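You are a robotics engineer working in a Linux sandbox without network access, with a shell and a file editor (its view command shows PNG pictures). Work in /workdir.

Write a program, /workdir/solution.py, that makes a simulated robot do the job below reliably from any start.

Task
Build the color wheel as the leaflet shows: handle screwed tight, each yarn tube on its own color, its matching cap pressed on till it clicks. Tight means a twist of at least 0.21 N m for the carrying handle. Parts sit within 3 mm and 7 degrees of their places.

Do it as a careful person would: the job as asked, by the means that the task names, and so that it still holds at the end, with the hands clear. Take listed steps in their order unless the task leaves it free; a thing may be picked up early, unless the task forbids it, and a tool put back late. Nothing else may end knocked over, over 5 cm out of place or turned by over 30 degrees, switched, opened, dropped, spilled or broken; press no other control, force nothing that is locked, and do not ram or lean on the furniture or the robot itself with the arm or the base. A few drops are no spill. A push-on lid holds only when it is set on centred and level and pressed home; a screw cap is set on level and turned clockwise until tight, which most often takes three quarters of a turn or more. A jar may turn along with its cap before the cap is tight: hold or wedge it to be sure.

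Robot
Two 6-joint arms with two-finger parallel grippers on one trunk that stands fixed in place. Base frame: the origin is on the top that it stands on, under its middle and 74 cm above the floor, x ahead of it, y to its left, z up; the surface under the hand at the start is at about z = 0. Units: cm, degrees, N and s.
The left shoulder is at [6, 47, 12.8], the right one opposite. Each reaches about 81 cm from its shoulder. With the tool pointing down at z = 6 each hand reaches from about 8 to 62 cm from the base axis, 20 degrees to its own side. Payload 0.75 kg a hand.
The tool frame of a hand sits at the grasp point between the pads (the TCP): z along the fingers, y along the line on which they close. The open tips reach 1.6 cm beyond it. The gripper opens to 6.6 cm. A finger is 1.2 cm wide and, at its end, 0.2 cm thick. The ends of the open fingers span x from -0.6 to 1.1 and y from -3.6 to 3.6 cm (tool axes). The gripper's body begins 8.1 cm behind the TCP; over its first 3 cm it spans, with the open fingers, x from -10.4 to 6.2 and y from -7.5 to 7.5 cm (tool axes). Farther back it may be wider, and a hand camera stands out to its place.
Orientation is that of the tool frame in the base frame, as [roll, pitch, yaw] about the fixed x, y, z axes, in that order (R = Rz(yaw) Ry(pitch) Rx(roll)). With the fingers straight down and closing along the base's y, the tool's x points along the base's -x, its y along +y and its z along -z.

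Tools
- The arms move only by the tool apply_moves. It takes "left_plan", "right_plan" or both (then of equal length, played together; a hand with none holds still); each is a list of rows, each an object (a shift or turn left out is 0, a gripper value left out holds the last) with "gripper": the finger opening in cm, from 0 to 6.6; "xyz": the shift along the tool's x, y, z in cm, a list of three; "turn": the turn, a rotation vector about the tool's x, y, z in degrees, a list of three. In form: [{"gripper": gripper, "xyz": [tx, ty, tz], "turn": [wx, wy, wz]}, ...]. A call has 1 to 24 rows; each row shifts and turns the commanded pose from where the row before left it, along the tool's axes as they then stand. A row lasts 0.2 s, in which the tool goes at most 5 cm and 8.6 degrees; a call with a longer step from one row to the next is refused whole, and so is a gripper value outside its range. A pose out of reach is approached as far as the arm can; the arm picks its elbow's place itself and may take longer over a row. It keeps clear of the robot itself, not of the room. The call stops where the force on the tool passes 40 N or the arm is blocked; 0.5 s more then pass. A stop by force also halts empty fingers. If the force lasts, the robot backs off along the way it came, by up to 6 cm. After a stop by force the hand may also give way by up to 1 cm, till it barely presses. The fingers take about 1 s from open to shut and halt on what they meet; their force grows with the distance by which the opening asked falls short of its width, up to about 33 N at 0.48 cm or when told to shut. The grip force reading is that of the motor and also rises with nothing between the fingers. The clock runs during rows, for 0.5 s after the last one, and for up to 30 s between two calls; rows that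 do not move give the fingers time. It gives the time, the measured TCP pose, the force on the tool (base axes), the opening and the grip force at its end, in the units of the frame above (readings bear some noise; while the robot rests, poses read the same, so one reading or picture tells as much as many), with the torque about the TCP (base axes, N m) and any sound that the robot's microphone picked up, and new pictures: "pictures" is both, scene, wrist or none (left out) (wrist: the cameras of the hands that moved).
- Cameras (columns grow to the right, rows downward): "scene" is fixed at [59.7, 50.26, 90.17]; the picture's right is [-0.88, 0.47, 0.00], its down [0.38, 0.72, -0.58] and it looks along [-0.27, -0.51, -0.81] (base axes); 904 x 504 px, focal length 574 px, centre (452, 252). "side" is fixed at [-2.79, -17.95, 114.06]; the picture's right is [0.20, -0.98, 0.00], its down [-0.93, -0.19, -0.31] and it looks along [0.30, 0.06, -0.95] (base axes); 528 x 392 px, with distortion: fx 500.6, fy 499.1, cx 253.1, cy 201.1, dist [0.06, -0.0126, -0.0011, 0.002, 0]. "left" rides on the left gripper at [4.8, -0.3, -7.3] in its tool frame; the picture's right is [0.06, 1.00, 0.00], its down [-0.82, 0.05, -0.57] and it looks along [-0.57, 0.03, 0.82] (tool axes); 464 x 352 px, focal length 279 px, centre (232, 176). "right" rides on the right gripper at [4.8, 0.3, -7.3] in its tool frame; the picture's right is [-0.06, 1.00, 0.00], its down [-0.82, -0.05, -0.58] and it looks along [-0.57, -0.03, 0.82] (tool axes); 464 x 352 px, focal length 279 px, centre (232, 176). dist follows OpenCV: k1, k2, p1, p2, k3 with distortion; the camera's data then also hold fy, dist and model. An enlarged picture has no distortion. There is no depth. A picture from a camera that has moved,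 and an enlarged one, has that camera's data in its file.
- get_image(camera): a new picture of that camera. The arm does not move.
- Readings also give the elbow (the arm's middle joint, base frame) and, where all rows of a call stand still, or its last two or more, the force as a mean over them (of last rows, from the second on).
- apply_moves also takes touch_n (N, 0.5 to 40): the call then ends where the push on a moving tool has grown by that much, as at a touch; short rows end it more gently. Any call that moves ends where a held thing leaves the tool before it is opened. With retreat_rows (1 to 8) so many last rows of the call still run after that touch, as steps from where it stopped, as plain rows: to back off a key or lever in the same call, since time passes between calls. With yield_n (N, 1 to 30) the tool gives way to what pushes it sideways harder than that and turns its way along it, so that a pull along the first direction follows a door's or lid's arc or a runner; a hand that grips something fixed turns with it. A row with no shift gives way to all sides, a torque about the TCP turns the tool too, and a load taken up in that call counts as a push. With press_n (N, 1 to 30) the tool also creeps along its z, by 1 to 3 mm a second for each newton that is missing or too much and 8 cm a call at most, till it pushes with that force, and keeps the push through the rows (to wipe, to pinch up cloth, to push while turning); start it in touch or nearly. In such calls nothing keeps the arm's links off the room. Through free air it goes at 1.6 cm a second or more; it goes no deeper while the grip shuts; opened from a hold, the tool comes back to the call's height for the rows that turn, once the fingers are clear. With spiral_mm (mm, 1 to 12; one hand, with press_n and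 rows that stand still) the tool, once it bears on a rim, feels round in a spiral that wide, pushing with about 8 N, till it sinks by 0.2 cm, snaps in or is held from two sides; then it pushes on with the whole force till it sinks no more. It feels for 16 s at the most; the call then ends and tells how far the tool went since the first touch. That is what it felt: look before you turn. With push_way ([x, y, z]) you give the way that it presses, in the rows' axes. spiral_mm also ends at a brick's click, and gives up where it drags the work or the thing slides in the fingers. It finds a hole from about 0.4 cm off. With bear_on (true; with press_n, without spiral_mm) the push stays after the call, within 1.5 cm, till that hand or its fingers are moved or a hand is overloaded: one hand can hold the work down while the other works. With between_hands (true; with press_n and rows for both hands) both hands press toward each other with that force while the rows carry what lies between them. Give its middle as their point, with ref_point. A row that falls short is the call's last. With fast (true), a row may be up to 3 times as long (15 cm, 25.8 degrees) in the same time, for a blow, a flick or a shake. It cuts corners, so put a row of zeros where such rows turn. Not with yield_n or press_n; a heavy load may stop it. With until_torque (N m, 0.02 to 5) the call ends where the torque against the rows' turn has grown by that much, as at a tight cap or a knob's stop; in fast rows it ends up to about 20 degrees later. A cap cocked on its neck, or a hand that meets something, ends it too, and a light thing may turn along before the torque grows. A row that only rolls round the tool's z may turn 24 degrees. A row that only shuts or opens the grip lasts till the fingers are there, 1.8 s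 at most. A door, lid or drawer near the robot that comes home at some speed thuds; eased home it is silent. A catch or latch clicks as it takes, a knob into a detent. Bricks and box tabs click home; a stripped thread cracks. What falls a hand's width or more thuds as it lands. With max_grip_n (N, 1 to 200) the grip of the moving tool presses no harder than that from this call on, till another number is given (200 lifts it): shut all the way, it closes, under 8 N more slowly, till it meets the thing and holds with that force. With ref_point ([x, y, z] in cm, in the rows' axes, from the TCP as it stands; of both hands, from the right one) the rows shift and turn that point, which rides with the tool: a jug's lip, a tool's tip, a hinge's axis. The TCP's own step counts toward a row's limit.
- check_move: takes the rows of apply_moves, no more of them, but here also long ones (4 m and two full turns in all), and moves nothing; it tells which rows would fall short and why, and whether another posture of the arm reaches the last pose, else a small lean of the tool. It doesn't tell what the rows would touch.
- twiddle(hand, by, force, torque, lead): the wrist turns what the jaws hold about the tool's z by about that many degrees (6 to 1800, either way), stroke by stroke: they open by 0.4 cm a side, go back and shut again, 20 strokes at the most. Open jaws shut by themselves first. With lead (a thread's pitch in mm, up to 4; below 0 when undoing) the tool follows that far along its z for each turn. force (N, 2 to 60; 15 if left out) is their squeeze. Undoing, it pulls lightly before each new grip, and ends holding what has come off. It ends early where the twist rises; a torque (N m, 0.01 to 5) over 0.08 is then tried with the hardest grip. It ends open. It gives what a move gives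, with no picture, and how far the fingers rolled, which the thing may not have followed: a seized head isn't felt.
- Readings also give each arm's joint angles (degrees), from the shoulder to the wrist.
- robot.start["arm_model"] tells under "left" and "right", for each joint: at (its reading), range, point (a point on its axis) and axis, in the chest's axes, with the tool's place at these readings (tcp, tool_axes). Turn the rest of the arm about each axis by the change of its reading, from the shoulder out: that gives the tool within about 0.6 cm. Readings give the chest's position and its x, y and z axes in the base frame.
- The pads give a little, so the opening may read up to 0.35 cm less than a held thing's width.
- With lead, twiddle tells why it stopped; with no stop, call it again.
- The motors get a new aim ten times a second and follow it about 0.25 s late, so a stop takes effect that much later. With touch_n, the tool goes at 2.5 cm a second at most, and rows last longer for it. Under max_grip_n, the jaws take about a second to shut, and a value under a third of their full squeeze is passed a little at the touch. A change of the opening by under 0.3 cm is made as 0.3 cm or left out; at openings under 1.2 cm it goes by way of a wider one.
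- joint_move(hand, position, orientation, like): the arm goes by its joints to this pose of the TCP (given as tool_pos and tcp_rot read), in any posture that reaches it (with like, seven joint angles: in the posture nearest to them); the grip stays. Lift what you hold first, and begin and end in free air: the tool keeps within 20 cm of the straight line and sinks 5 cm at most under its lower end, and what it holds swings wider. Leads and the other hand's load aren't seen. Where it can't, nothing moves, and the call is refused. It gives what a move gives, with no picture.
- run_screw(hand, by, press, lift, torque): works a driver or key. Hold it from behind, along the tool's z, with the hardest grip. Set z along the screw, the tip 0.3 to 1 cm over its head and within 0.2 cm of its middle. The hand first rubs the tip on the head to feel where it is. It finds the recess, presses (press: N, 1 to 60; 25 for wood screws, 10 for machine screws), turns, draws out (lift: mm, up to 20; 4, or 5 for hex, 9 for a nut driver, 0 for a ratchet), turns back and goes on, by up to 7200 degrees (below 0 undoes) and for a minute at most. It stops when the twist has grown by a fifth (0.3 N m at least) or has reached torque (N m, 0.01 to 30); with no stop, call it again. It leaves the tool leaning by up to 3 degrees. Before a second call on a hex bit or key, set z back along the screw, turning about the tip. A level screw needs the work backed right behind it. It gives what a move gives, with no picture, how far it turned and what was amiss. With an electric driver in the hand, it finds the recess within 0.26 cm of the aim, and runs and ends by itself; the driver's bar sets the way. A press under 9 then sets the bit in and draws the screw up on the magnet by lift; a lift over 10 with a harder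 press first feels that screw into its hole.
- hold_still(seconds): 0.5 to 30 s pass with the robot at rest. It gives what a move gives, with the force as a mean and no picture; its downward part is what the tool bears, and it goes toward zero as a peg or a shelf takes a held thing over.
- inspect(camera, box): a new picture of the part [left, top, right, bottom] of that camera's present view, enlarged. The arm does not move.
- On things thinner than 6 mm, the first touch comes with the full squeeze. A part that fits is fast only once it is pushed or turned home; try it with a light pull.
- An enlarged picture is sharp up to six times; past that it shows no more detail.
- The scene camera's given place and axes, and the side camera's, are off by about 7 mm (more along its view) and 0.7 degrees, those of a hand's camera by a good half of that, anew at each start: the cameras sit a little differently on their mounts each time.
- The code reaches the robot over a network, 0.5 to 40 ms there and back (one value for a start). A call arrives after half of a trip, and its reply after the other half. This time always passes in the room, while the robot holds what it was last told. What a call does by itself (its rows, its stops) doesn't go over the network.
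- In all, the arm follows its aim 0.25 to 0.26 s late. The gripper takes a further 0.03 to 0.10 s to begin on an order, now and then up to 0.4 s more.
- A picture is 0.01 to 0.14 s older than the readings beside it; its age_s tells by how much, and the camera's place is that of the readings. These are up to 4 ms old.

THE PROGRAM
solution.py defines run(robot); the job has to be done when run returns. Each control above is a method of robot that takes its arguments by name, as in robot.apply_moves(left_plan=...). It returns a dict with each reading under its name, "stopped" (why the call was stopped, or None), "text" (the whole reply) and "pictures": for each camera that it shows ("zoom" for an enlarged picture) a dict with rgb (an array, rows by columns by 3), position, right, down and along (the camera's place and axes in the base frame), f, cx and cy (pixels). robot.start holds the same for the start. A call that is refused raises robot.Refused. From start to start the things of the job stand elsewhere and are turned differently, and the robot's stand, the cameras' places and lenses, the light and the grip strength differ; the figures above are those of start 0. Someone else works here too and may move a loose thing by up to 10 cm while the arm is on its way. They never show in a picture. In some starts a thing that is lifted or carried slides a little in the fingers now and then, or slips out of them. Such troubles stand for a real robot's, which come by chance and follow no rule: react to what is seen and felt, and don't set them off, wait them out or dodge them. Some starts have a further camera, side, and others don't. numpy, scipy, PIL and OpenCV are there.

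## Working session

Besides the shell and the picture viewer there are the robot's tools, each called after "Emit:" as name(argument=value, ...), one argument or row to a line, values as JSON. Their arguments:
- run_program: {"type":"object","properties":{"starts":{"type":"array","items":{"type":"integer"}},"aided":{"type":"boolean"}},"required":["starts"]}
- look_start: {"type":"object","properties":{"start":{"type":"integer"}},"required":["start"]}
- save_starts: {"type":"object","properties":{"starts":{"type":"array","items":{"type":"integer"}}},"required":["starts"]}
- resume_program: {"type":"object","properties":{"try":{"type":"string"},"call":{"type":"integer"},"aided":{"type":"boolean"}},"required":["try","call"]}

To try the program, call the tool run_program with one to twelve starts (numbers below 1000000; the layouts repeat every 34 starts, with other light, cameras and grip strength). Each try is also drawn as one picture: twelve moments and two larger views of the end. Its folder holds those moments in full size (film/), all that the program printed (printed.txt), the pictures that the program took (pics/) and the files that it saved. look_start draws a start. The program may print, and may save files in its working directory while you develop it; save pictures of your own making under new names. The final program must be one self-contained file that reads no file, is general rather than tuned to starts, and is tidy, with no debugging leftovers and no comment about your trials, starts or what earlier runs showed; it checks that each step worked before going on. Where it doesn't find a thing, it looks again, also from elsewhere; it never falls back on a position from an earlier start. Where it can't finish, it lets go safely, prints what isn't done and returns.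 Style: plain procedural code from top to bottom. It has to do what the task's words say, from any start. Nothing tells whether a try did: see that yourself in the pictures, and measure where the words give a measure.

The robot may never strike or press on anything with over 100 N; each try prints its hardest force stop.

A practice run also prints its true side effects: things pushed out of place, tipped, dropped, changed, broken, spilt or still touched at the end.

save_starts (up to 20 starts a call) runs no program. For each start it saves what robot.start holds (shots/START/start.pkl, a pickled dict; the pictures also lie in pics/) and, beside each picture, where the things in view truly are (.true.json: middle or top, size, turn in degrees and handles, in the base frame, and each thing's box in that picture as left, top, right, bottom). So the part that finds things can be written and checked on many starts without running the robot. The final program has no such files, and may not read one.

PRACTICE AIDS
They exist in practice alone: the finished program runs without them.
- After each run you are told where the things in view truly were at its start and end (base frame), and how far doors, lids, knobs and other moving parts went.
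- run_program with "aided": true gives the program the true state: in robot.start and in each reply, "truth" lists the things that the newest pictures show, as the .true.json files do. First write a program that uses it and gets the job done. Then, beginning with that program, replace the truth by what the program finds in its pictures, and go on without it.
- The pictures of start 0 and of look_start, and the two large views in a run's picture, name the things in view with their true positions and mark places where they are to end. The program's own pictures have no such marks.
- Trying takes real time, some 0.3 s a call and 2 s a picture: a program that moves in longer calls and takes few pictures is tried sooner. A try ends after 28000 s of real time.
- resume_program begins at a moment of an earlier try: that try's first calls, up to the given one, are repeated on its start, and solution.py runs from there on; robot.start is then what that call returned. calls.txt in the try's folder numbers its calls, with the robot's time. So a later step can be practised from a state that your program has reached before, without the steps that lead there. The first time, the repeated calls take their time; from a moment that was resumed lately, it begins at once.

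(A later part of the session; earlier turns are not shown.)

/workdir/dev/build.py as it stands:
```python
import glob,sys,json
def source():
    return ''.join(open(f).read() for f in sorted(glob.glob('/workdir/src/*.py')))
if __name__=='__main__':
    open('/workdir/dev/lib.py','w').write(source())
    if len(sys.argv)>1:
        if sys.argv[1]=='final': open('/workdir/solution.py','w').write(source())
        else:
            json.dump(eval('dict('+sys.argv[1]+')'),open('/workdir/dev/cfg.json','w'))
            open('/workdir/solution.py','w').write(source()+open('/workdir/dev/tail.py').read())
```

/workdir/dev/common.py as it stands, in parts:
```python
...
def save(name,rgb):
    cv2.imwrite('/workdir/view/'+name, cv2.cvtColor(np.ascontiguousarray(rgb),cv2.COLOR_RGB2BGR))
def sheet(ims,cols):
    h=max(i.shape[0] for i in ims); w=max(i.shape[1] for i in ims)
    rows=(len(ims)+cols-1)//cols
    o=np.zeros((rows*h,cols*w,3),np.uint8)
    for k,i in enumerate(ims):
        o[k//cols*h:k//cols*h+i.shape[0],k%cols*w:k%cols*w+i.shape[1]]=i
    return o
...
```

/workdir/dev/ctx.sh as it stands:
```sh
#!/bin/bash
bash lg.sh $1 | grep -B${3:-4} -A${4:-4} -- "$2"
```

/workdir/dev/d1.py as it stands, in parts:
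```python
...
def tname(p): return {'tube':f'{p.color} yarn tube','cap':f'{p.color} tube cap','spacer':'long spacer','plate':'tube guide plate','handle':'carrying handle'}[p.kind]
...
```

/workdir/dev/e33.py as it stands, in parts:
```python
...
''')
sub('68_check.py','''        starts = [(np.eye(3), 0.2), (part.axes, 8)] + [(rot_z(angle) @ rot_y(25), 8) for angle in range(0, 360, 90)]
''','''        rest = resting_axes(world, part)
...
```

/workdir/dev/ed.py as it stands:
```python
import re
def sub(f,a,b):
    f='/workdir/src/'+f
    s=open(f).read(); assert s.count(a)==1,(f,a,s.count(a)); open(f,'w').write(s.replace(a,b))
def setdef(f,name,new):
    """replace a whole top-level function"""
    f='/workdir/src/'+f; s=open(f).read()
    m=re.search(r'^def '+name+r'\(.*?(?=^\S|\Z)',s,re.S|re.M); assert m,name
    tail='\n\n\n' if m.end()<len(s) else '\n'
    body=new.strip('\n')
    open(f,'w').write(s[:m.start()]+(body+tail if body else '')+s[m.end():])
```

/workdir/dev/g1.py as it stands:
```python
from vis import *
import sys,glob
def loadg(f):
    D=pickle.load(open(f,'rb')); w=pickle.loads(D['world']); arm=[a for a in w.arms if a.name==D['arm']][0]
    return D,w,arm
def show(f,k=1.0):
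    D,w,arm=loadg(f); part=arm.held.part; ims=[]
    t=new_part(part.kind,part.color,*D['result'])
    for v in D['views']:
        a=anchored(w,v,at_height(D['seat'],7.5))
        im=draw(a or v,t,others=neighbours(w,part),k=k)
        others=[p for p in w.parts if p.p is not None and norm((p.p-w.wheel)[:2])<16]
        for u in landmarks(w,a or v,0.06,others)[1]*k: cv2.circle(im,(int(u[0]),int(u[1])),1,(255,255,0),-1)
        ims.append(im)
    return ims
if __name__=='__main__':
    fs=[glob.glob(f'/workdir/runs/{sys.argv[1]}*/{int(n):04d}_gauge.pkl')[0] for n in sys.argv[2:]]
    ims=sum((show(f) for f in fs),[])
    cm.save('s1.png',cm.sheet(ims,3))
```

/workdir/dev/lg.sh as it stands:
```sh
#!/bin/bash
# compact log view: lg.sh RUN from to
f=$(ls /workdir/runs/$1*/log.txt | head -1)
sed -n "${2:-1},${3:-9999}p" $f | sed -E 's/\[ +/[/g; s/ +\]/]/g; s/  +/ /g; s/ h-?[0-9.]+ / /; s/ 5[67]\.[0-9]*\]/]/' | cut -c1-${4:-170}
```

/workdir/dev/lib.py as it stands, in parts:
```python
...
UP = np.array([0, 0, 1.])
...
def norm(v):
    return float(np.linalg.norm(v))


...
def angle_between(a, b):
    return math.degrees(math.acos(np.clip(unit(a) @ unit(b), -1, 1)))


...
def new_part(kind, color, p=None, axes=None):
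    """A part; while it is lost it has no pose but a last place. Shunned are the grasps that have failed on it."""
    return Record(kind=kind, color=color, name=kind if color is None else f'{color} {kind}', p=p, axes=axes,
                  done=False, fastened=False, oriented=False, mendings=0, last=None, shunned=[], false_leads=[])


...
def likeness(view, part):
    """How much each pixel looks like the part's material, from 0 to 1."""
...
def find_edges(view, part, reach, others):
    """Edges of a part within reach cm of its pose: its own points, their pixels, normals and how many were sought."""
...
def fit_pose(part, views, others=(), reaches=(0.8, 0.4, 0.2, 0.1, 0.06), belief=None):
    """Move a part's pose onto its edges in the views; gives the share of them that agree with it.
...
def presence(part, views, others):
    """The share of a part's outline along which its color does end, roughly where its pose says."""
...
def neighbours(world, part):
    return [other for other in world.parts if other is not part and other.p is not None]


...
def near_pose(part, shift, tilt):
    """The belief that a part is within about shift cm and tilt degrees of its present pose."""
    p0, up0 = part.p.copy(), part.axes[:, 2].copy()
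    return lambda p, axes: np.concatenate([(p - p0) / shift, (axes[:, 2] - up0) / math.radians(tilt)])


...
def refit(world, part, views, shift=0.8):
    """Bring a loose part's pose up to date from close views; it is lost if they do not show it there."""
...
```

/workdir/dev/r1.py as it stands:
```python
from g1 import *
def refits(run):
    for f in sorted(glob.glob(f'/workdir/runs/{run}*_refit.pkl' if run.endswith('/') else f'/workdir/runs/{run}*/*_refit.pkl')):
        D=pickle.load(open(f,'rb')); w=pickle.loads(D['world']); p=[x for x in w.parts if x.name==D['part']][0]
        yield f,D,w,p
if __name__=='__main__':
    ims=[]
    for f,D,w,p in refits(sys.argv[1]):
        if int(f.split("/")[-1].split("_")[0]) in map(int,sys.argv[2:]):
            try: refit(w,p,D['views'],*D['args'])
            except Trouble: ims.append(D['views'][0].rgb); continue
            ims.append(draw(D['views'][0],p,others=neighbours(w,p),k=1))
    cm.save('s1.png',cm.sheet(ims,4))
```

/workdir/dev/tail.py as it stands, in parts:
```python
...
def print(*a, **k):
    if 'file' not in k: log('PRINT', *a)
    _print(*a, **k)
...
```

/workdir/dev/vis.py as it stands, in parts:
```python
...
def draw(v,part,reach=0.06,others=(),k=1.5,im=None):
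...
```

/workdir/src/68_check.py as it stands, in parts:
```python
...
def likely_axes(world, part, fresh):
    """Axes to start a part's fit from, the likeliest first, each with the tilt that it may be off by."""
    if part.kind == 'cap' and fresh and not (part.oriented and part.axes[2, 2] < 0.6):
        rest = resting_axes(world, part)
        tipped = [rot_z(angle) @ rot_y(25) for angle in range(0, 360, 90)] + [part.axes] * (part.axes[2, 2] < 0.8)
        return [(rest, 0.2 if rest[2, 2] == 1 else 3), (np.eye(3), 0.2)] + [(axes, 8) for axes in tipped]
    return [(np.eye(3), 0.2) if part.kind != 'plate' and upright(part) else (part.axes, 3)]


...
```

Emit:
run_program(
  starts=[141,142,147,148,149,150],
  aided=true,
)

```text
start 141: the program ran to its end; ended at 751 s after 600 calls; force stops 0; side effects: none; picture: runs/033_start141/film.png
truly, at the start (base frame, cm): color wheel base middle [32.1, 9.5, 4.3], turned -95.0 degrees; long spacer middle [22.1, -4.6, 1.5], turned 0.0 degrees; tube guide plate middle [23.9, -28.3, 2.2], turned -137.0 degrees; red yarn tube middle [26.3, 58.9, 1.2], turned 180.0 degrees; orange yarn tube middle [22.8, 30.0, 5.6], turned -81.0 degrees; yellow yarn tube middle [45.0, 52.4, 5.6], turned 168.0 degrees; green yarn tube middle [17.9, 20.4, 1.3], turned -5.0 degrees; blue yarn tube middle [34.5, 51.6, 5.6], turned 154.0 degrees; purple yarn tube middle [53.4, 38.0, 1.2], turned -90.0 degrees; carrying handle middle [35.0, -12.6, 2.3], turned -24.0 degrees; red tube cap middle [37.5, 26.3, 1.6], turned 73.0 degrees; orange tube cap middle [19.2, 34.5, 1.3], turned 102.0 degrees; yellow tube cap middle [28.6, 37.5, 1.6], turned -113.0 degrees; green tube cap middle [20.7, 39.4, 1.6], turned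 -171.0 degrees; blue tube cap middle [20.5, 45.8, 1.6], turned -94.0 degrees; purple tube cap middle [32.8, 42.8, 1.6], turned -8.0 degrees
truly, at the end (base frame, cm): color wheel base middle [32.1, 9.5, 4.3], turned -95.0 degrees; long spacer middle [32.1, 9.5, 3.1], turned 30.0 degrees; tube guide plate middle [32.1, 9.5, 6.2], turned 84.0 degrees; red yarn tube middle [38.2, 8.9, 5.8], turned -56.0 degrees; orange yarn tube middle [34.7, 3.9, 5.8], turned -65.0 degrees; yellow yarn tube middle [28.5, 4.4, 5.8], turned 167.0 degrees; green yarn tube middle [25.9, 10.0, 5.8], turned -52.0 degrees; blue yarn tube middle [29.5, 15.1, 5.8], turned 110.0 degrees; purple yarn tube middle [35.7, 14.5, 5.8], turned -58.0 degrees; carrying handle middle [32.1, 9.5, 10.5], turned -5.0 degrees; red tube cap middle [37.5, 26.3, 1.6], turned 73.0 degrees; orange tube cap middle [19.2, 34.5, 1.3], turned 102.0 degrees; yellow tube cap middle [28.6, 37.5, 1.6], turned -113.0 degrees; green tube cap middle [20.7, 39.4, 1.6], turned -171.0 degrees; blue tube cap middle [20.5, 45.8, 1.6], turned -94.0 degrees; purple tube cap middle [32.8, 42.8, 1.6], turned -8.0 degrees
purple tube: the purple tube is not where it was
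                                             ~~~~~~~~~~~~^~~~~~~~~~~~~~~~~~~~~~~~~
TypeError: can't multiply sequence by non-int of type 'numpy.bool'

start 142: the program ran to its end; ended at 686 s after 565 calls; force stops 0; side effects: none; picture: runs/033_start142/film.png
truly, at the start (base frame, cm): color wheel base middle [24.8, -6.1, 4.3], turned -6.0 degrees; long spacer middle [21.8, -25.6, 2.9], turned -21.0 degrees; tube guide plate middle [27.1, -42.5, 2.4], turned -66.0 degrees; red yarn tube middle [27.6, 35.8, 5.6], turned 62.0 degrees; orange yarn tube middle [27.0, 11.9, 5.6], turned -115.0 degrees; yellow yarn tube middle [46.3, 30.2, 5.6], turned 83.0 degrees; green yarn tube middle [51.9, 19.7, 1.2], turned -88.0 degrees; blue yarn tube middle [21.5, 14.4, 5.6], turned -60.0 degrees; purple yarn tube middle [44.6, 11.9, 5.6], turned 153.0 degrees; carrying handle middle [31.2, -25.5, 2.3], turned -128.0 degrees; red tube cap middle [36.4, 37.7, 1.6], turned -23.0 degrees; orange tube cap middle [32.2, 30.3, 1.6], turned 86.0 degrees; yellow tube cap middle [44.0, 38.2, 1.6], turned -88.0 degrees; green tube cap middle [20.3, 38.7, 1.3], turned -142.0 degrees; blue tube cap middle [37.0, 10.3, 1.3], turned -110.0 degrees; purple tube cap middle [23.6, 30.2, 1.6], turned -101.0 degrees
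truly, at the end (base frame, cm): color wheel base middle [24.8, -6.1, 4.3], turned -6.0 degrees; tube guide plate middle [24.8, -6.1, 6.2], turned -66.0 degrees; red yarn tube middle [25.4, 0.0, 5.8], turned 48.0 degrees; orange yarn tube middle [30.5, -3.6, 5.8], turned -40.0 degrees; yellow yarn tube middle [29.8, -9.7, 5.8], turned -75.0 degrees; green yarn tube middle [24.1, -12.2, 5.8], turned 27.0 degrees; blue yarn tube middle [19.1, -8.7, 5.8], turned -120.0 degrees; purple yarn tube middle [19.7, -2.5, 5.8], turned -176.0 degrees; carrying handle middle [24.8, -6.1, 10.5], turned 149.0 degrees; red tube cap middle [36.4, 37.7, 1.6], turned -23.0 degrees; orange tube cap middle [32.2, 30.3, 1.6], turned 86.0 degrees; yellow tube cap middle [44.0, 38.2, 1.6], turned -88.0 degrees; green tube cap middle [20.3, 38.7, 1.3], turned -142.0 degrees; blue tube cap middle [37.0, 10.3, 1.3], turned -110.0 degrees; purple tube cap middle [23.6, 30.2, 1.6], turned -101.0 degrees; sample tube board middle [33.3, 25.0, 1.3], turned -90.0 degrees
                                             ~~~~~~~~~~~~^~~~~~~~~~~~~~~~~~~~~~~~~
TypeError: can't multiply sequence by non-int of type 'numpy.bool'

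start 147: the program ran to its end; ended at 1488 s after 1189 calls; force stops 0; side effects: none; picture: runs/033_start147/film.png
truly, at the start (base frame, cm): color wheel base middle [34.1, -10.6, 4.3], turned -103.0 degrees; long spacer middle [26.6, -25.2, 1.5], turned 176.0 degrees; tube guide plate middle [34.6, -48.1, 2.6], turned -88.0 degrees; red yarn tube middle [44.4, 8.7, 5.6], turned 37.0 degrees; orange yarn tube middle [28.8, 33.2, 5.6], turned -88.0 degrees; yellow yarn tube middle [47.5, 40.4, 1.2], turned 172.0 degrees; green yarn tube middle [35.9, 1.0, 2.0], turned -166.0 degrees; blue yarn tube middle [21.1, 19.0, 5.6], turned -13.0 degrees; purple yarn tube middle [27.1, 26.3, 5.6], turned 168.0 degrees; carrying handle middle [35.9, -31.1, 2.3], turned -117.0 degrees; red tube cap middle [24.8, 6.5, 1.6], turned 93.0 degrees; orange tube cap middle [20.6, 12.8, 1.6], turned -161.0 degrees; yellow tube cap middle [30.1, 6.3, 1.6], turned -163.0 degrees; green tube cap middle [22.0, 34.5, 1.4], turned -7.0 degrees; blue tube cap middle [20.7, 25.3, 1.6], turned 19.0 degrees; purple tube cap middle [26.9, 21.6, 1.6], turned 101.0 degrees
truly, at the end (base frame, cm): color wheel base middle [34.1, -10.6, 4.3], turned -103.0 degrees; long spacer middle [34.1, -10.6, 3.1], turned 95.0 degrees; tube guide plate middle [34.1, -10.6, 6.2], turned -43.0 degrees; red yarn tube middle [40.1, -12.0, 5.8], turned -62.0 degrees; orange yarn tube middle [35.9, -16.6, 5.8], turned -122.0 degrees; yellow yarn tube middle [29.9, -15.1, 5.8], turned -118.0 degrees; green yarn tube middle [35.9, 1.0, 2.0], turned -167.0 degrees; blue yarn tube middle [32.3, -4.7, 5.8], turned 15.0 degrees; purple yarn tube middle [38.4, -6.1, 5.8], turned 39.0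 degrees; carrying handle middle [34.1, -10.6, 10.5], turned -98.0 degrees; red tube cap middle [24.8, 6.5, 1.6], turned 93.0 degrees; orange tube cap middle [20.6, 12.8, 1.6], turned -161.0 degrees; yellow tube cap middle [30.1, 6.3, 1.6], turned -163.0 degrees; green tube cap middle [22.0, 34.5, 1.4], turned -7.0 degrees; blue tube cap middle [20.7, 25.3, 1.6], turned 19.0 degrees; purple tube cap middle [26.9, 21.6, 1.6], turned 101.0 degrees
purple tube: the purple tube is not where it was
purple tube: the purple tube is not held well: the opening is 0.0 cm
purple tube: the purple tube is not where it was
purple tube: something purple has come in the way
green tube: the green tube is not where it was
green tube: the green tube is not where it was
green tube: the green tube is not where it was
green tube: the green tube is not where it was
green tube: the green tube is not where it was
green tube: the green tube is not where it was
green tube: the green tube is not to be found
green tube: the green tube is not to be found
green tube: the green tube is not to be found
green tube: the green tube is not to be found
green tube: the green tube is not to be found
green tube: the green tube is not to be found
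green tube: the green tube is not to be found
green tube: the green tube is not to be found
green tube: the green tube is not to be found
green tube: the green tube is not to be found
green tube: the green tube is not where it was
green tube: the green tube is not to be found
Stopped: gave up on the green tube.
Not done: green tube, red cap, orange cap, yellow cap, purple cap, blue cap, green cap.

start 148: the program ran to its end; ended at 707 s after 591 calls; force stops 0; side effects: none; picture: runs/033_start148/film.png
truly, at the start (base frame, cm): color wheel base middle [21.9, -12.4, 4.3], turned 0.0 degrees; long spacer middle [48.2, -25.3, 1.5], turned -40.0 degrees; tube guide plate middle [33.4, -47.9, 2.6], turned -71.0 degrees; red yarn tube middle [44.3, 8.0, 5.6], turned -16.0 degrees; orange yarn tube middle [30.2, 29.4, 5.6], turned -133.0 degrees; yellow yarn tube middle [46.8, 40.0, 1.3], turned 176.0 degrees; green yarn tube middle [28.0, 12.0, 5.6], turned 43.0 degrees; blue yarn tube middle [28.5, 39.5, 1.2], turned 180.0 degrees; purple yarn tube middle [29.3, 20.0, 5.6], turned 84.0 degrees; carrying handle middle [40.9, -33.1, 2.3], turned 10.0 degrees; red tube cap middle [21.1, 33.4, 1.6], turned 151.0 degrees; orange tube cap middle [37.6, 34.8, 1.3], turned -165.0 degrees; yellow tube cap middle [32.4, 6.4, 1.6], turned -60.0 degrees; green tube cap middle [20.3, 19.4, 1.6], turned 172.0 degrees; blue tube cap middle [19.4, 13.5, 1.4], turned 17.0 degrees; purple tube cap middle [38.4, 7.5, 1.6], turned -18.0 degrees
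truly, at the end (base frame, cm): color wheel base middle [21.9, -12.4, 4.3], turned 0.0 degrees; long spacer middle [21.9, -12.5, 3.1], turned 118.0 degrees; tube guide plate middle [21.8, -12.4, 6.2], turned 0.0 degrees; red yarn tube middle [21.9, -6.2, 5.8], turned -16.0 degrees; orange yarn tube middle [27.2, -9.4, 5.8], turned 110.0 degrees; yellow yarn tube middle [27.2, -15.5, 5.8], turned 171.0 degrees; green yarn tube middle [21.8, -18.7, 5.8], turned 27.0 degrees; blue yarn tube middle [16.5, -15.5, 5.8], turned 127.0 degrees; purple yarn tube middle [16.5, -9.4, 5.8], turned 99.0 degrees; carrying handle middle [21.9, -12.4, 10.5], turned 9.0 degrees; red tube cap middle [21.1, 33.4, 1.6], turned 151.0 degrees; orange tube cap middle [37.6, 34.8, 1.3], turned -165.0 degrees; yellow tube cap middle [32.4, 6.4, 1.6], turned -60.0 degrees; green tube cap middle [20.3, 19.4, 1.6], turned 172.0 degrees; blue tube cap middle [19.4, 13.5, 1.4], turned 17.0 degrees; purple tube cap middle [38.4, 7.5, 1.6], turned -18.0 degrees
handle: the handle is not where it was
                                             ~~~~~~~~~~~~^~~~~~~~~~~~~~~~~~~~~~~~~
TypeError: can't multiply sequence by non-int of type 'numpy.bool'

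start 149: the program ran to its end; ended at 852 s after 679 calls; force stops 0; side effects: none; picture: runs/033_start149/film.png
truly, at the start (base frame, cm): color wheel base middle [30.7, -7.8, 4.3], turned -96.0 degrees; long spacer middle [38.7, -30.8, 2.9], turned -171.0 degrees; tube guide plate middle [36.6, -44.7, 2.6], turned 162.0 degrees; red yarn tube middle [12.4, 6.1, 1.3], turned -11.0 degrees; orange yarn tube middle [51.7, 17.5, 1.2], turned -85.0 degrees; yellow yarn tube middle [21.9, 31.4, 5.6], turned 135.0 degrees; green yarn tube middle [39.4, 36.9, 5.6], turned -174.0 degrees; blue yarn tube middle [32.2, 5.4, 1.8], turned 1.0 degrees; purple yarn tube middle [27.7, 37.1, 5.6], turned -108.0 degrees; carrying handle middle [32.4, -27.6, 2.3], turned 19.0 degrees; red tube cap middle [47.4, 34.1, 1.4], turned 179.0 degrees; orange tube cap middle [32.7, 39.8, 1.3], turned -1.0 degrees; yellow tube cap middle [40.6, 11.8, 1.6], turned 8.0 degrees; green tube cap middle [19.1, 36.8, 1.3], turned -25.0 degrees; blue tube cap middle [46.9, 10.2, 1.2], turned -98.0 degrees; purple tube cap middle [23.4, 16.8, 1.6], turned 139.0 degrees
truly, at the end (base frame, cm): color wheel base middle [30.7, -7.8, 4.3], turned -96.0 degrees; long spacer middle [30.6, -7.8, 3.1], turned -168.0 degrees; tube guide plate middle [30.6, -7.8, 6.2], turned 143.0 degrees; red yarn tube middle [36.9, -8.4, 5.8], turned -39.0 degrees; orange yarn tube middle [33.1, -13.4, 5.8], turned 62.0 degrees; yellow yarn tube middle [26.9, -12.7, 5.8], turned 33.0 degrees; green yarn tube middle [24.5, -7.1, 5.8], turned 170.0 degrees; blue yarn tube middle [28.1, -2.1, 5.8], turned 11.0 degrees; purple yarn tube middle [34.3, -2.8, 5.8], turned -169.0 degrees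; carrying handle middle [30.7, -7.8, 10.5], turned 95.0 degrees; red tube cap middle [47.4, 34.1, 1.4], turned 179.0 degrees; orange tube cap middle [32.7, 39.8, 1.3], turned -1.0 degrees; yellow tube cap middle [40.6, 11.8, 1.6], turned 8.0 degrees; green tube cap middle [19.1, 36.8, 1.3], turned -25.0 degrees; blue tube cap middle [46.9, 10.2, 1.2], turned -97.0 degrees; purple tube cap middle [23.4, 16.8, 1.6], turned 139.0 degrees
blue tube: the left arm was stopped: stopped in row 5 (left hand): the held thing left the tool; the commanded pose is now the measured one
                                             ~~~~~~~~~~~~^~~~~~~~~~~~~~~~~~~~~~~~~
TypeError: can't multiply sequence by non-int of type 'numpy.bool'

start 150: the program ran to its end; ended at 702 s after 556 calls; force stops 0; side effects: none; picture: runs/033_start150/film.png
truly, at the start (base frame, cm): color wheel base middle [20.8, 9.3, 4.3], turned 102.0 degrees; long spacer middle [21.9, -4.6, 1.5], turned 174.0 degrees; tube guide plate middle [23.5, -28.5, 2.1], turned 29.0 degrees; red yarn tube middle [46.3, 39.8, 5.6], turned 85.0 degrees; orange yarn tube middle [36.0, 32.3, 5.6], turned -94.0 degrees; yellow yarn tube middle [35.9, 21.0, 1.3], turned 1.0 degrees; green yarn tube middle [43.0, 28.1, 5.6], turned -108.0 degrees; blue yarn tube middle [39.3, 59.2, 1.3], turned 2.0 degrees; purple yarn tube middle [29.5, 33.8, 5.6], turned 40.0 degrees; carrying handle middle [41.0, -21.0, 2.3], turned 66.0 degrees; red tube cap middle [29.2, 51.6, 1.6], turned 29.0 degrees; orange tube cap middle [29.3, 40.7, 1.6], turned -146.0 degrees; yellow tube cap middle [24.3, 27.5, 1.6], turned -28.0 degrees; green tube cap middle [23.1, 40.7, 1.6], turned -94.0 degrees; blue tube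 cap middle [22.1, 32.7, 1.6], turned -179.0 degrees; purple tube cap middle [23.0, 53.3, 1.6], turned -75.0 degrees
truly, at the end (base frame, cm): color wheel base middle [20.8, 9.3, 4.3], turned 102.0 degrees; long spacer middle [20.9, 9.2, 3.1], turned 105.0 degrees; tube guide plate middle [20.8, 9.3, 6.2], turned 42.0 degrees; red yarn tube middle [14.7, 7.9, 5.8], turned 85.0 degrees; orange yarn tube middle [16.7, 13.9, 5.8], turned -79.0 degrees; yellow yarn tube middle [22.8, 15.2, 5.8], turned 130.0 degrees; green yarn tube middle [26.8, 10.6, 5.8], turned -93.0 degrees; blue yarn tube middle [25.0, 4.6, 5.8], turned -90.0 degrees; purple yarn tube middle [18.9, 3.3, 5.8], turned 10.0 degrees; carrying handle middle [20.8, 9.3, 10.5], turned 29.0 degrees; red tube cap middle [29.2, 51.7, 1.6], turned 29.0 degrees; orange tube cap middle [29.3, 40.7, 1.6], turned -146.0 degrees; yellow tube cap middle [24.3, 27.5, 1.6], turned -28.0 degrees; green tube cap middle [23.1, 40.7, 1.6], turned -94.0 degrees; blue tube cap middle [22.1, 32.7, 1.6], turned -180.0 degrees; purple tube cap middle [23.0, 53.3, 1.6], turned -75.0 degrees
spacer: the spacer is not where it was
purple tube: the purple tube is not where it was
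                                             ~~~~~~~~~~~~^~~~~~~~~~~~~~~~~~~~~~~~~
TypeError: can't multiply sequence by non-int of type 'numpy.bool'
```

```bash
cd /workdir/dev; python - <<'E'
from ed import *
sub('68_check.py',"+ [part.axes] * (part.axes[2, 2] < 0.8)","+ ([part.axes] if part.axes[2, 2] < 0.8 else [])")
E
python build.py; head -17 ../runs/033_start147/log.txt | cut -c1-150; bash ctx.sh 033_start147 "PRINT purple" 8 4 | cut -c1-190 | head -70
```

```text
[55 64s] detect 6.9s 
    spacer [ 26.49 -25.5    1.47] up[ -4.7  -57.1    0.55] h-4.9 T[26.6, -25.2, 1.5] t90 
    plate [ 34.31 -48.53   3.02] up[ 1.04 -1.47 57.27] h2.3 T[34.6, -48.1, 2.6] t0 
    handle [ 35.8  -31.39   2.37] up[25.51 51.19  3.44] h-156.6 T[35.9, -31.1, 2.3] t87 
    red tube [44.45  8.53  5.6 ] up[ 0.   0.  57.3] h0.0 T[44.4, 8.7, 5.6] t0 
    orange tube [29.13 32.91  5.64] up[ 0.   0.  57.3] h0.0 T[28.8, 33.2, 5.6] t0 
    yellow tube [47.88 40.29  1.26] up[ 9.21 56.47 -3.08] h-10.5 T[47.5, 40.4, 1.2] t90 
    purple tube [27.1  23.49  4.4 ] up[ 3.85 37.73 42.95] h-1.7 T[27.1, 26.3, 5.6] t0 
    blue tube [21.24 18.58  5.65] up[ 0.   0.  57.3] h0.0 T[21.1, 19.0, 5.6] t0 
    green tube [35.87  0.76  2.  ] up[ -1.02 -56.09  11.68] h-4.2 T[35.9, 1.0, 2.0] t80 
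    red cap [24.83  6.2   1.87] up[ 0.   0.  57.3] h0.0 T[24.8, 6.5, 1.6] t0 
    orange cap [20.62 12.55  1.98] up[ 0.   0.  57.3] h0.0 T[20.6, 12.8, 1.6] t0 
    yellow cap [29.98  6.04  1.7 ] up[ 0.   0.  57.3] h0.0 T[30.1, 6.3, 1.6] t0 
    purple cap [27.16 25.09  4.39] up[-55.49  14.08  -2.38] h89.5 T[26.9, 21.6, 1.6] t0 
    blue cap [20.77 25.01  1.72] up[ 0.   0.  57.3] h0.0 T[20.7, 25.3, 1.6] t0 
    green cap [22.19 34.29  1.43] up[ 0.   26.15 50.99] h0.0 T[22.0, 34.5, 1.4] t28
[55 64s] wheel [ 34.02 -10.83 -13.11]
[424 528s] gauge 0.6s yellow tube [29.69 -15.27 12.3] up[0.6 -0.55] T[29.8, -15.0, 12.3] t1 sh0.92 n2 miss[-0.17 0.14] d[-0.08 0.1 -0.04]
[430 532s] gauge 0.5s yellow tube [29.77 -15.51 11.56] up[0.01 0.06] T[29.9, -15.3, 11.5] t0 sh0.93 n2 miss[-0.03 -0.15] d[-0.02 -0.04 0.04]
[432 535s] lined up [0.06 0.03 0.36] calls 2
[443 542s] lowered [-0.05 0.05 0.16] F [2.6 2.8 10.3] yellow tube [29.76 -15.3 5.82]
[444 544s] grip right 4.9 -> 4.88
[448 548s] MEASURED True yellow tube [29.71 -15.38 5.72] up[0.6 0.14] T[29.9, -15.1, 5.8] t0 sh0.96/0.92 n2 [-0.09 -0.02 -0.03]
[451 552s] refit purple tube [27.05 22.81 4.89] up[1.38 36.91 43.81] T[27.1, 26.3, 5.6] t0 sh0.58 d[-0.06 -0.68 0.49]
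[451 552s] evidence 0.77
[453 554s] PRINT purple tube: the purple tube is not where it was
[461 563s] detect 0.1s 
 purple tube [27.1 21.35 0.55] up[0. 0.] T[27.1, 26.3, 5.6] t0
[461 563s] PLAN 0.4s purple tube 
 take left c0.2 lean-10 p[27.1 21.35 0.55] w4.9 q[-45. 2. 125. -12. 49. -113.] 
 put left c0.0 lean-10 p[16. 4. 4.75] w4.9 q[-77. 27. 79. -0. 84. -2.]
[463 569s] refit purple tube [27.11 21.23 0.71] up[0. 0.] T[27.1, 26.3, 5.6] t0 sh0.55 d[0.02 -0.12 0.16]
[465 571s] refit purple tube [27.04 20.72 1.12] up[-0.01 -0.01] T[27.1, 26.3, 5.6] t0 sh0.77 d[-0.08 -0.51 0.41]
[468 574s] grip left 0 -> 0.0
[468 574s] PRINT purple tube: the purple tube is not held well: the opening is 0.0 cm
[470 577s] grip left 4.9 -> 4.84
[479 587s] detect 0.1s 
 purple tube [26.99 21.39 2.95] up[0. 0.] T[27.1, 26.3, 5.6] t0
[479 587s] PLAN 0.4s purple tube 
 take left c0.1 lean10 p[26.99 21.39 2.95] w4.9 q[-45. -1. 123. -11. 53. 66.] 
 put left c0.0 lean10 p[16. 0. 4.75] w4.9 q[-78. 20. 89. 1. 60. -3.]
[481 591s] PRINT purple tube: the purple tube is not where it was
[489 601s] detect 0.1s 
 purple tube [27.13 26.17 5.68] up[0. 0.] T[27.1, 26.3, 5.6] t0
[489 601s] PLAN 0.4s purple tube 
 take left c0.0 lean-0 p[27.13 26.17 5.68] w4.9 q[-44. -6. 122. 0. 64. 1.] 
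 put left c0.0 lean-0 p[16. 0. 4.75] w4.9 q[-78. 27. 78. 0. 75. -3.]
[491 604s] refit purple tube [27.18 26.11 5.62] up[-0.01 0.] T[27.1, 26.3, 5.6] t0 sh0.93 d[0.06 -0.06 -0.06]
[491 604s] PRINT purple tube: something purple has come in the way
[499 612s] detect 0.2s 
 purple tube [27.11 26.22 5.47] up[0. 0.] T[27.1, 26.3, 5.6] t0 
 purple cap [27.03 21.36 2.06] up[0. 0.] T[26.9, 21.6, 1.6] t0
[499 612s] PLAN 0.4s purple tube 
```

```bash
cd /workdir/dev; grep -n "green tube" ../runs/033_start147/log.txt | cut -c1-170 | head -40
```

```text
10:    green tube [35.87  0.76  2.  ] up[ -1.02 -56.09  11.68] h-4.2 T[35.9, 1.0, 2.0] t80 
223:[617 739s] refit green tube [36.    0.9   1.95] up[ -1.03 -56.24  10.9 ] h-4.2 T[35.9, 1.0, 2.0] t80 sh0.90 d[ 0.13  0.14 -0.05]
225:[619 741s] refit green tube [35.92  0.88  1.8 ] up[ -0.76 -56.41  10.01] h-12.6 T[35.9, 1.0, 2.0] t80 sh0.96 d[-0.08 -0.02 -0.15]
227:[619 741s] PLAN 0.8s green tube 
230:[622 748s] refit green tube [35.99  0.45  1.73] up[ -0.57 -56.73   8.07] h-0.2 T[35.9, 1.0, 2.0] t80 sh0.75 d[ 0.07 -0.43 -0.07]
231:[624 749s] PRINT green tube: the green tube is not where it was
234:    green tube [36.63  1.86  2.19] up[-10.5  -37.02  42.45] h-2.9 T[35.9, 1.0, 2.0] t80
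235:[637 768s] PRINT green tube: the green tube is not where it was
237:    green tube [35.78  0.16  4.06] up[ 0.   0.  57.3] h0.0 T[35.9, 1.0, 2.0] t80
238:[645 779s] PLAN 0.4s green tube 
241:[648 787s] PRINT green tube: the green tube is not where it was
243:    green tube [35.71  0.96  2.83] up[ -4.91 -52.73  21.87] h-35.0 T[35.9, 1.0, 2.0] t80
244:[659 806s] refit green tube [35.96  0.93  2.77] up[ -1.27 -53.8   19.67] h-0.1 T[35.9, 1.0, 2.0] t80 sh0.69 d[ 0.25 -0.03 -0.06]
246:[661 808s] refit green tube [35.95  1.01  2.73] up[ -1.1  -54.56  17.47] h35.9 T[35.9, 1.0, 2.0] t80 sh0.85 d[-0.02  0.07 -0.04]
248:[661 808s] PLAN 1.8s green tube 
251:[663 812s] refit green tube [35.97  0.68  2.67] up[ -0.25 -54.6   17.37] h-5.9 T[35.9, 1.0, 2.0] t80 sh0.65 d[ 0.02 -0.32 -0.05]
252:[665 814s] PRINT green tube: the green tube is not where it was
255:    green tube [35.72  2.98  2.53] up[-9.15 51.25 23.94] h12.1 T[35.9, 1.0, 2.0] t80
256:[678 832s] PRINT green tube: the green tube is not where it was
258:    green tube [35.66  1.73  3.37] up[ -6.86 -42.13  38.23] h-66.6 T[35.9, 1.0, 2.0] t80
259:[690 852s] PRINT green tube: the green tube is not where it was
261:    green tube lost
263:    green tube lost
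265:    green tube lost
266:[731 904s] PRINT green tube: the green tube is not to be found
268:    green tube lost
270:    green tube lost
272:    green tube lost
273:[773 963s] PRINT green tube: the green tube is not to be found
275:    green tube lost
277:    green tube lost
279:    green tube lost
280:[814 1014s] PRINT green tube: the green tube is not to be found
282:    green tube lost
284:    green tube lost
286:    green tube lost
287:[856 1071s] PRINT green tube: the green tube is not to be found
289:    green tube lost
291:    green tube lost
293:    green tube lost
```

```bash
cd /workdir/dev; sed -n 223,232p ../runs/033_start147/log.txt | cut -c1-170; python r1.py 033_start147 617 622 624 637 648 663 665 678; cp ../view/s1.png ../view/s2.png
```

```text
[617 739s] refit green tube [36.    0.9   1.95] up[ -1.03 -56.24  10.9 ] h-4.2 T[35.9, 1.0, 2.0] t80 sh0.90 d[ 0.13  0.14 -0.05]
[617 739s] evidence 1.05
[619 741s] refit green tube [35.92  0.88  1.8 ] up[ -0.76 -56.41  10.01] h-12.6 T[35.9, 1.0, 2.0] t80 sh0.96 d[-0.08 -0.02 -0.15]
[619 741s] evidence 2.49
[619 741s] PLAN 0.8s green tube 
    take left c2.5 lean90 p[35.92  0.88  1.8 ] w4.9 q[-53.  36.  77.  -7.  59.  41.] 
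    put left c0.1 lean90 p[40.   48.    1.25] w4.9 q[  2.   6. 125.   0.  49.   2.]
[622 748s] refit green tube [35.99  0.45  1.73] up[ -0.57 -56.73   8.07] h-0.2 T[35.9, 1.0, 2.0] t80 sh0.75 d[ 0.07 -0.43 -0.07]
[624 749s] PRINT green tube: the green tube is not where it was
[625 750s] grip left 4.9 -> 4.94
```

View /workdir/view/s2.png

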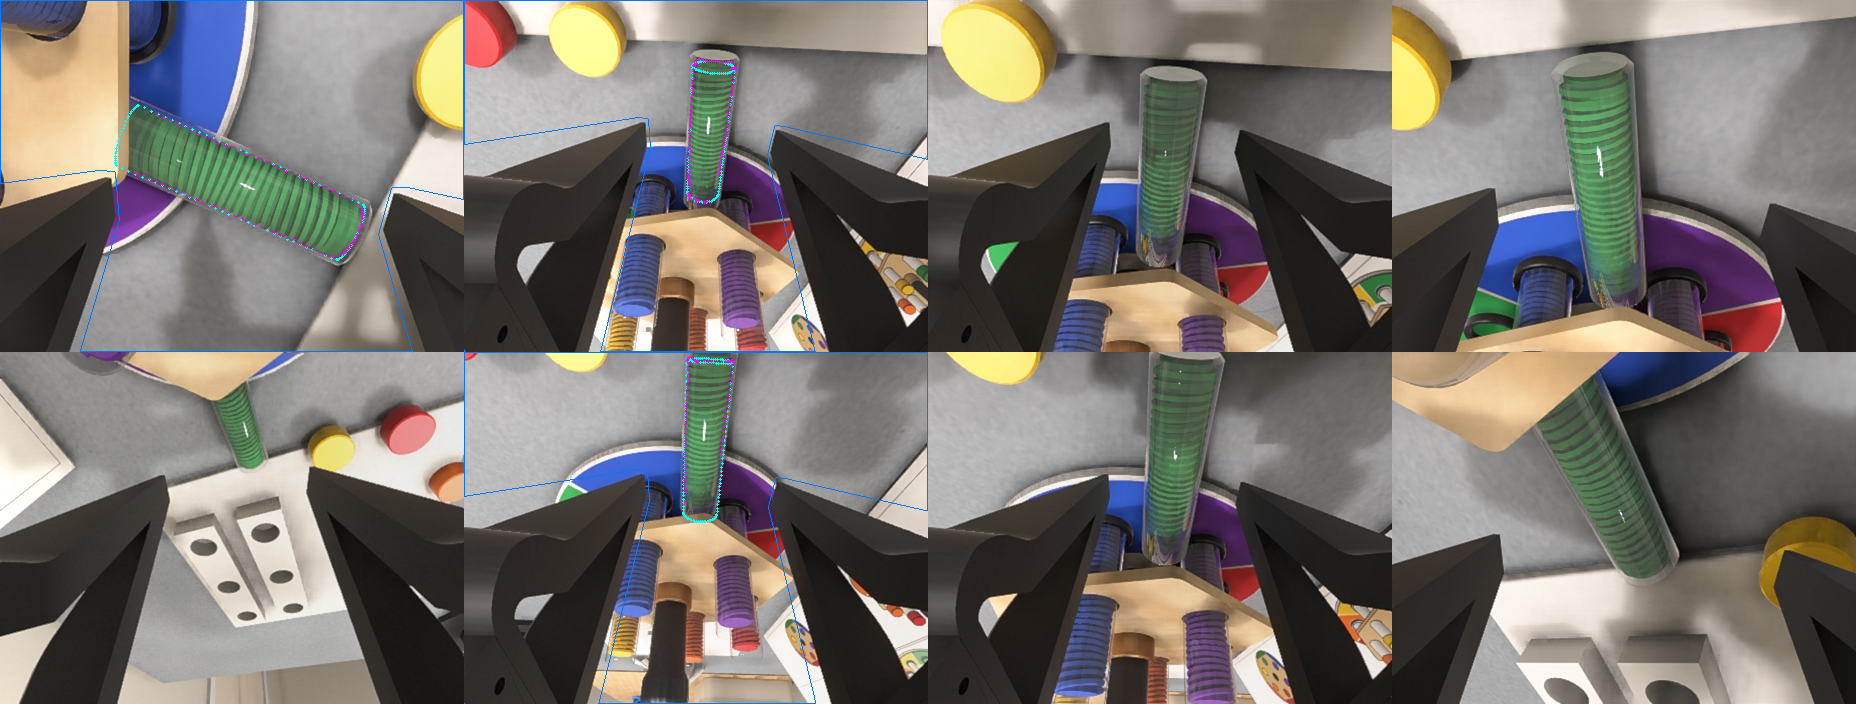

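```bash
cd /workdir/dev; cat > t50.py <<'E'
from r1 import *
ims=[]
for f,D,w,p in refits(sys.argv[1]+'/'):
    if int(f[-14:-10]) in map(int,sys.argv[2:]):
        v=D['views'][0]; o=neighbours(w,p); ims.append(draw(v,p,others=o,k=1.3))
        shift=(D['args'] or [0.8])[0]
        t=new_part(p.kind,p.color,p.p,p.axes)
        print(fit_pose(t,[v],o,[r for r in (1.4,.8,.4,.2,.1,.06) if r<2*shift],near_pose(t,[shift,shift,.25],3)),t.p-p.p, presence(t,[v],o), find_edges(v,t,0.3,o)[3])
        ims.append(draw(v,t,others=o,k=1.3))
        ims.append(cv2.resize((np.dstack([likeness(v,p)]*3)*255).astype(np.uint8),None,fx=1.3,fy=1.3))
cm.save('s1.png',cm.sheet(ims,3))
E
python t50.py 033_start147 624 665
```

```text
0.40476190476190477 [ 0.03 -0.09 -0.07] 0.4418604651162791 126
0.47706422018348627 [-0.05  0.04 -0.11] 0.5486725663716814 110
```

View /workdir/view/s1.png

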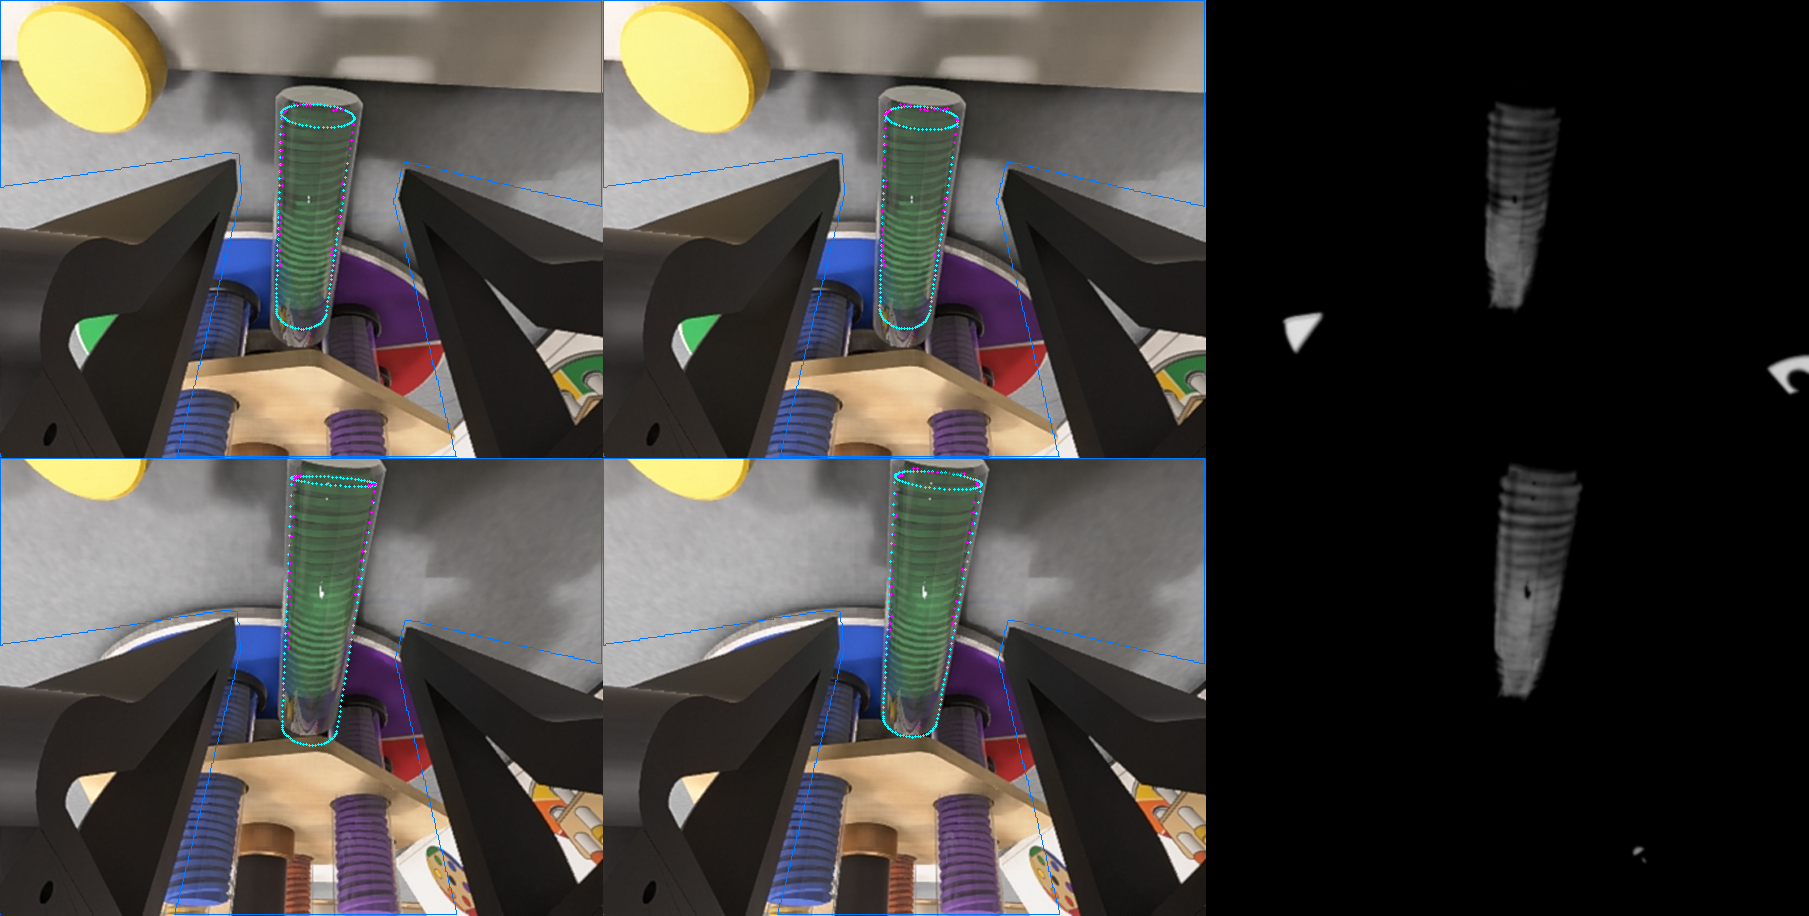

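```bash
cd /workdir/dev; cat > rr.py <<'E'
from r1 import *
from d1 import tname
import lib
_p=lib.presence; S=[0]
def pr(*a): S[0]=_p(*a); return S[0]
lib.presence=pr
for run in sorted(glob.glob('/workdir/runs/'+sys.argv[1])):
    run=run[14:]; R=[]
    for f,D,w,p in refits(run+'/'):
        t=D['truth'].get(tname(p))
        if t is None: continue
        p.false_leads=[]; p.mendings=0; e0=p.p-t['centre']
        try: refit(w,p,D['views'],*D['args'])
        except Trouble: R.append((f[-14:-10],p.name,None,e0,0,S[0])); continue
        tilt=angle_between(p.axes[:,2],UP); tt=t['tilt']
        R.append((f[-14:-10],p.name,p.p-t['centre'],e0,min(abs(tilt-tt),abs(180-tilt-tt)),S[0]))
    if not R: continue
    m=np.median([r[2] for r in R if r[2] is not None],0); o=[]
    for n,name,e,e0,dt,h in R:
        if e is None: o.append(f'{n} {name} LOST e0={norm(e0-m):.1f} pr{h:.2f}')
        elif norm(e-m)>1.0 or dt>10 or h<0.62: o.append(f'{n} {name} e{norm(e-m):.1f} e0={norm(e0-m):.1f} dt{dt:.0f} pr{h:.2f}')
    print(run,len(R),*o,sep=' | ',flush=True)
E
(python rr.py '033*' > /tmp/a.txt 2>&1 &) ; python rr.py '0[23][289]*' > /tmp/b.txt 2>&1; sleep 3; cat /tmp/a.txt /tmp/b.txt
```

```text
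033_start141 | 35 | 0447 purple tube LOST e0=1.3 pr0.04
033_start142 | 31
033_start147 | 51 | 0451 purple tube e3.4 e0=2.9 dt40 pr0.58 | 0453 purple tube LOST e0=3.4 pr0.46 | 0463 purple tube e6.9 e0=6.9 dt0 pr0.55 | 0465 purple tube e7.0 e0=6.9 dt0 pr0.77 | 0481 purple tube LOST e0=5.4 pr0.00 | 0624 green tube LOST e0=0.4 pr0.44 | 0637 green tube LOST e0=1.3 pr0.34 | 0648 green tube LOST e0=2.2 pr0.49 | 0659 green tube e0.8 e0=0.9 dt10 pr0.69 | 0665 green tube LOST e0=0.7 pr0.55 | 0678 green tube LOST e0=2.3 pr0.24 | 0690 green tube LOST e0=1.7 pr0.50 | 1146 green tube LOST e0=3.9 pr0.00
033_start148 | 34 | 0057 handle LOST e0=4.9 pr0.09
033_start149 | 40
033_start150 | 34 | 0106 spacer LOST e0=5.6 pr0.11 | 0408 purple tube LOST e0=20.6 pr0.00 | 0556 red cap e0.6 e0=0.7 dt21 pr0.83
028_start0 | 9
028_start2 | 61 | 0612 red cap e0.2 e0=0.4 dt25 pr0.83
028_start4 | 41
028_start9 | 42 | 0085 spacer e1.0 e0=0.3 dt4 pr0.78 | 0575 orange cap e0.2 e0=0.3 dt23 pr0.96 | 0577 orange cap e0.2 e0=0.2 dt23 pr0.96
029_start0 | 50
029_start1 | 59
029_start16 | 46
029_start3 | 57
032_start108 | 40 | 0738 green cap e0.3 e0=0.2 dt24 pr0.95
032_start109 | 57 | 0105 plate LOST e0=103.9 pr0.21 | 0169 handle LOST e0=3.7 pr0.27 | 0503 blue tube e1.7 e0=0.4 dt2 pr0.77 | 0505 blue tube LOST e0=1.7 pr0.22 | 0836 purple cap LOST e0=6.4 pr0.00
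032_start112 | 46
032_start115 | 17
032_start122 | 59 | 0793 blue cap e0.1 e0=0.2 dt16 pr0.96 | 0795 blue cap e0.1 e0=0.1 dt16 pr0.96 | 0797 blue cap e0.1 e0=0.1 dt16 pr0.96
032_start130 | 60 | 0144 plate LOST e0=113.0 pr0.44
```

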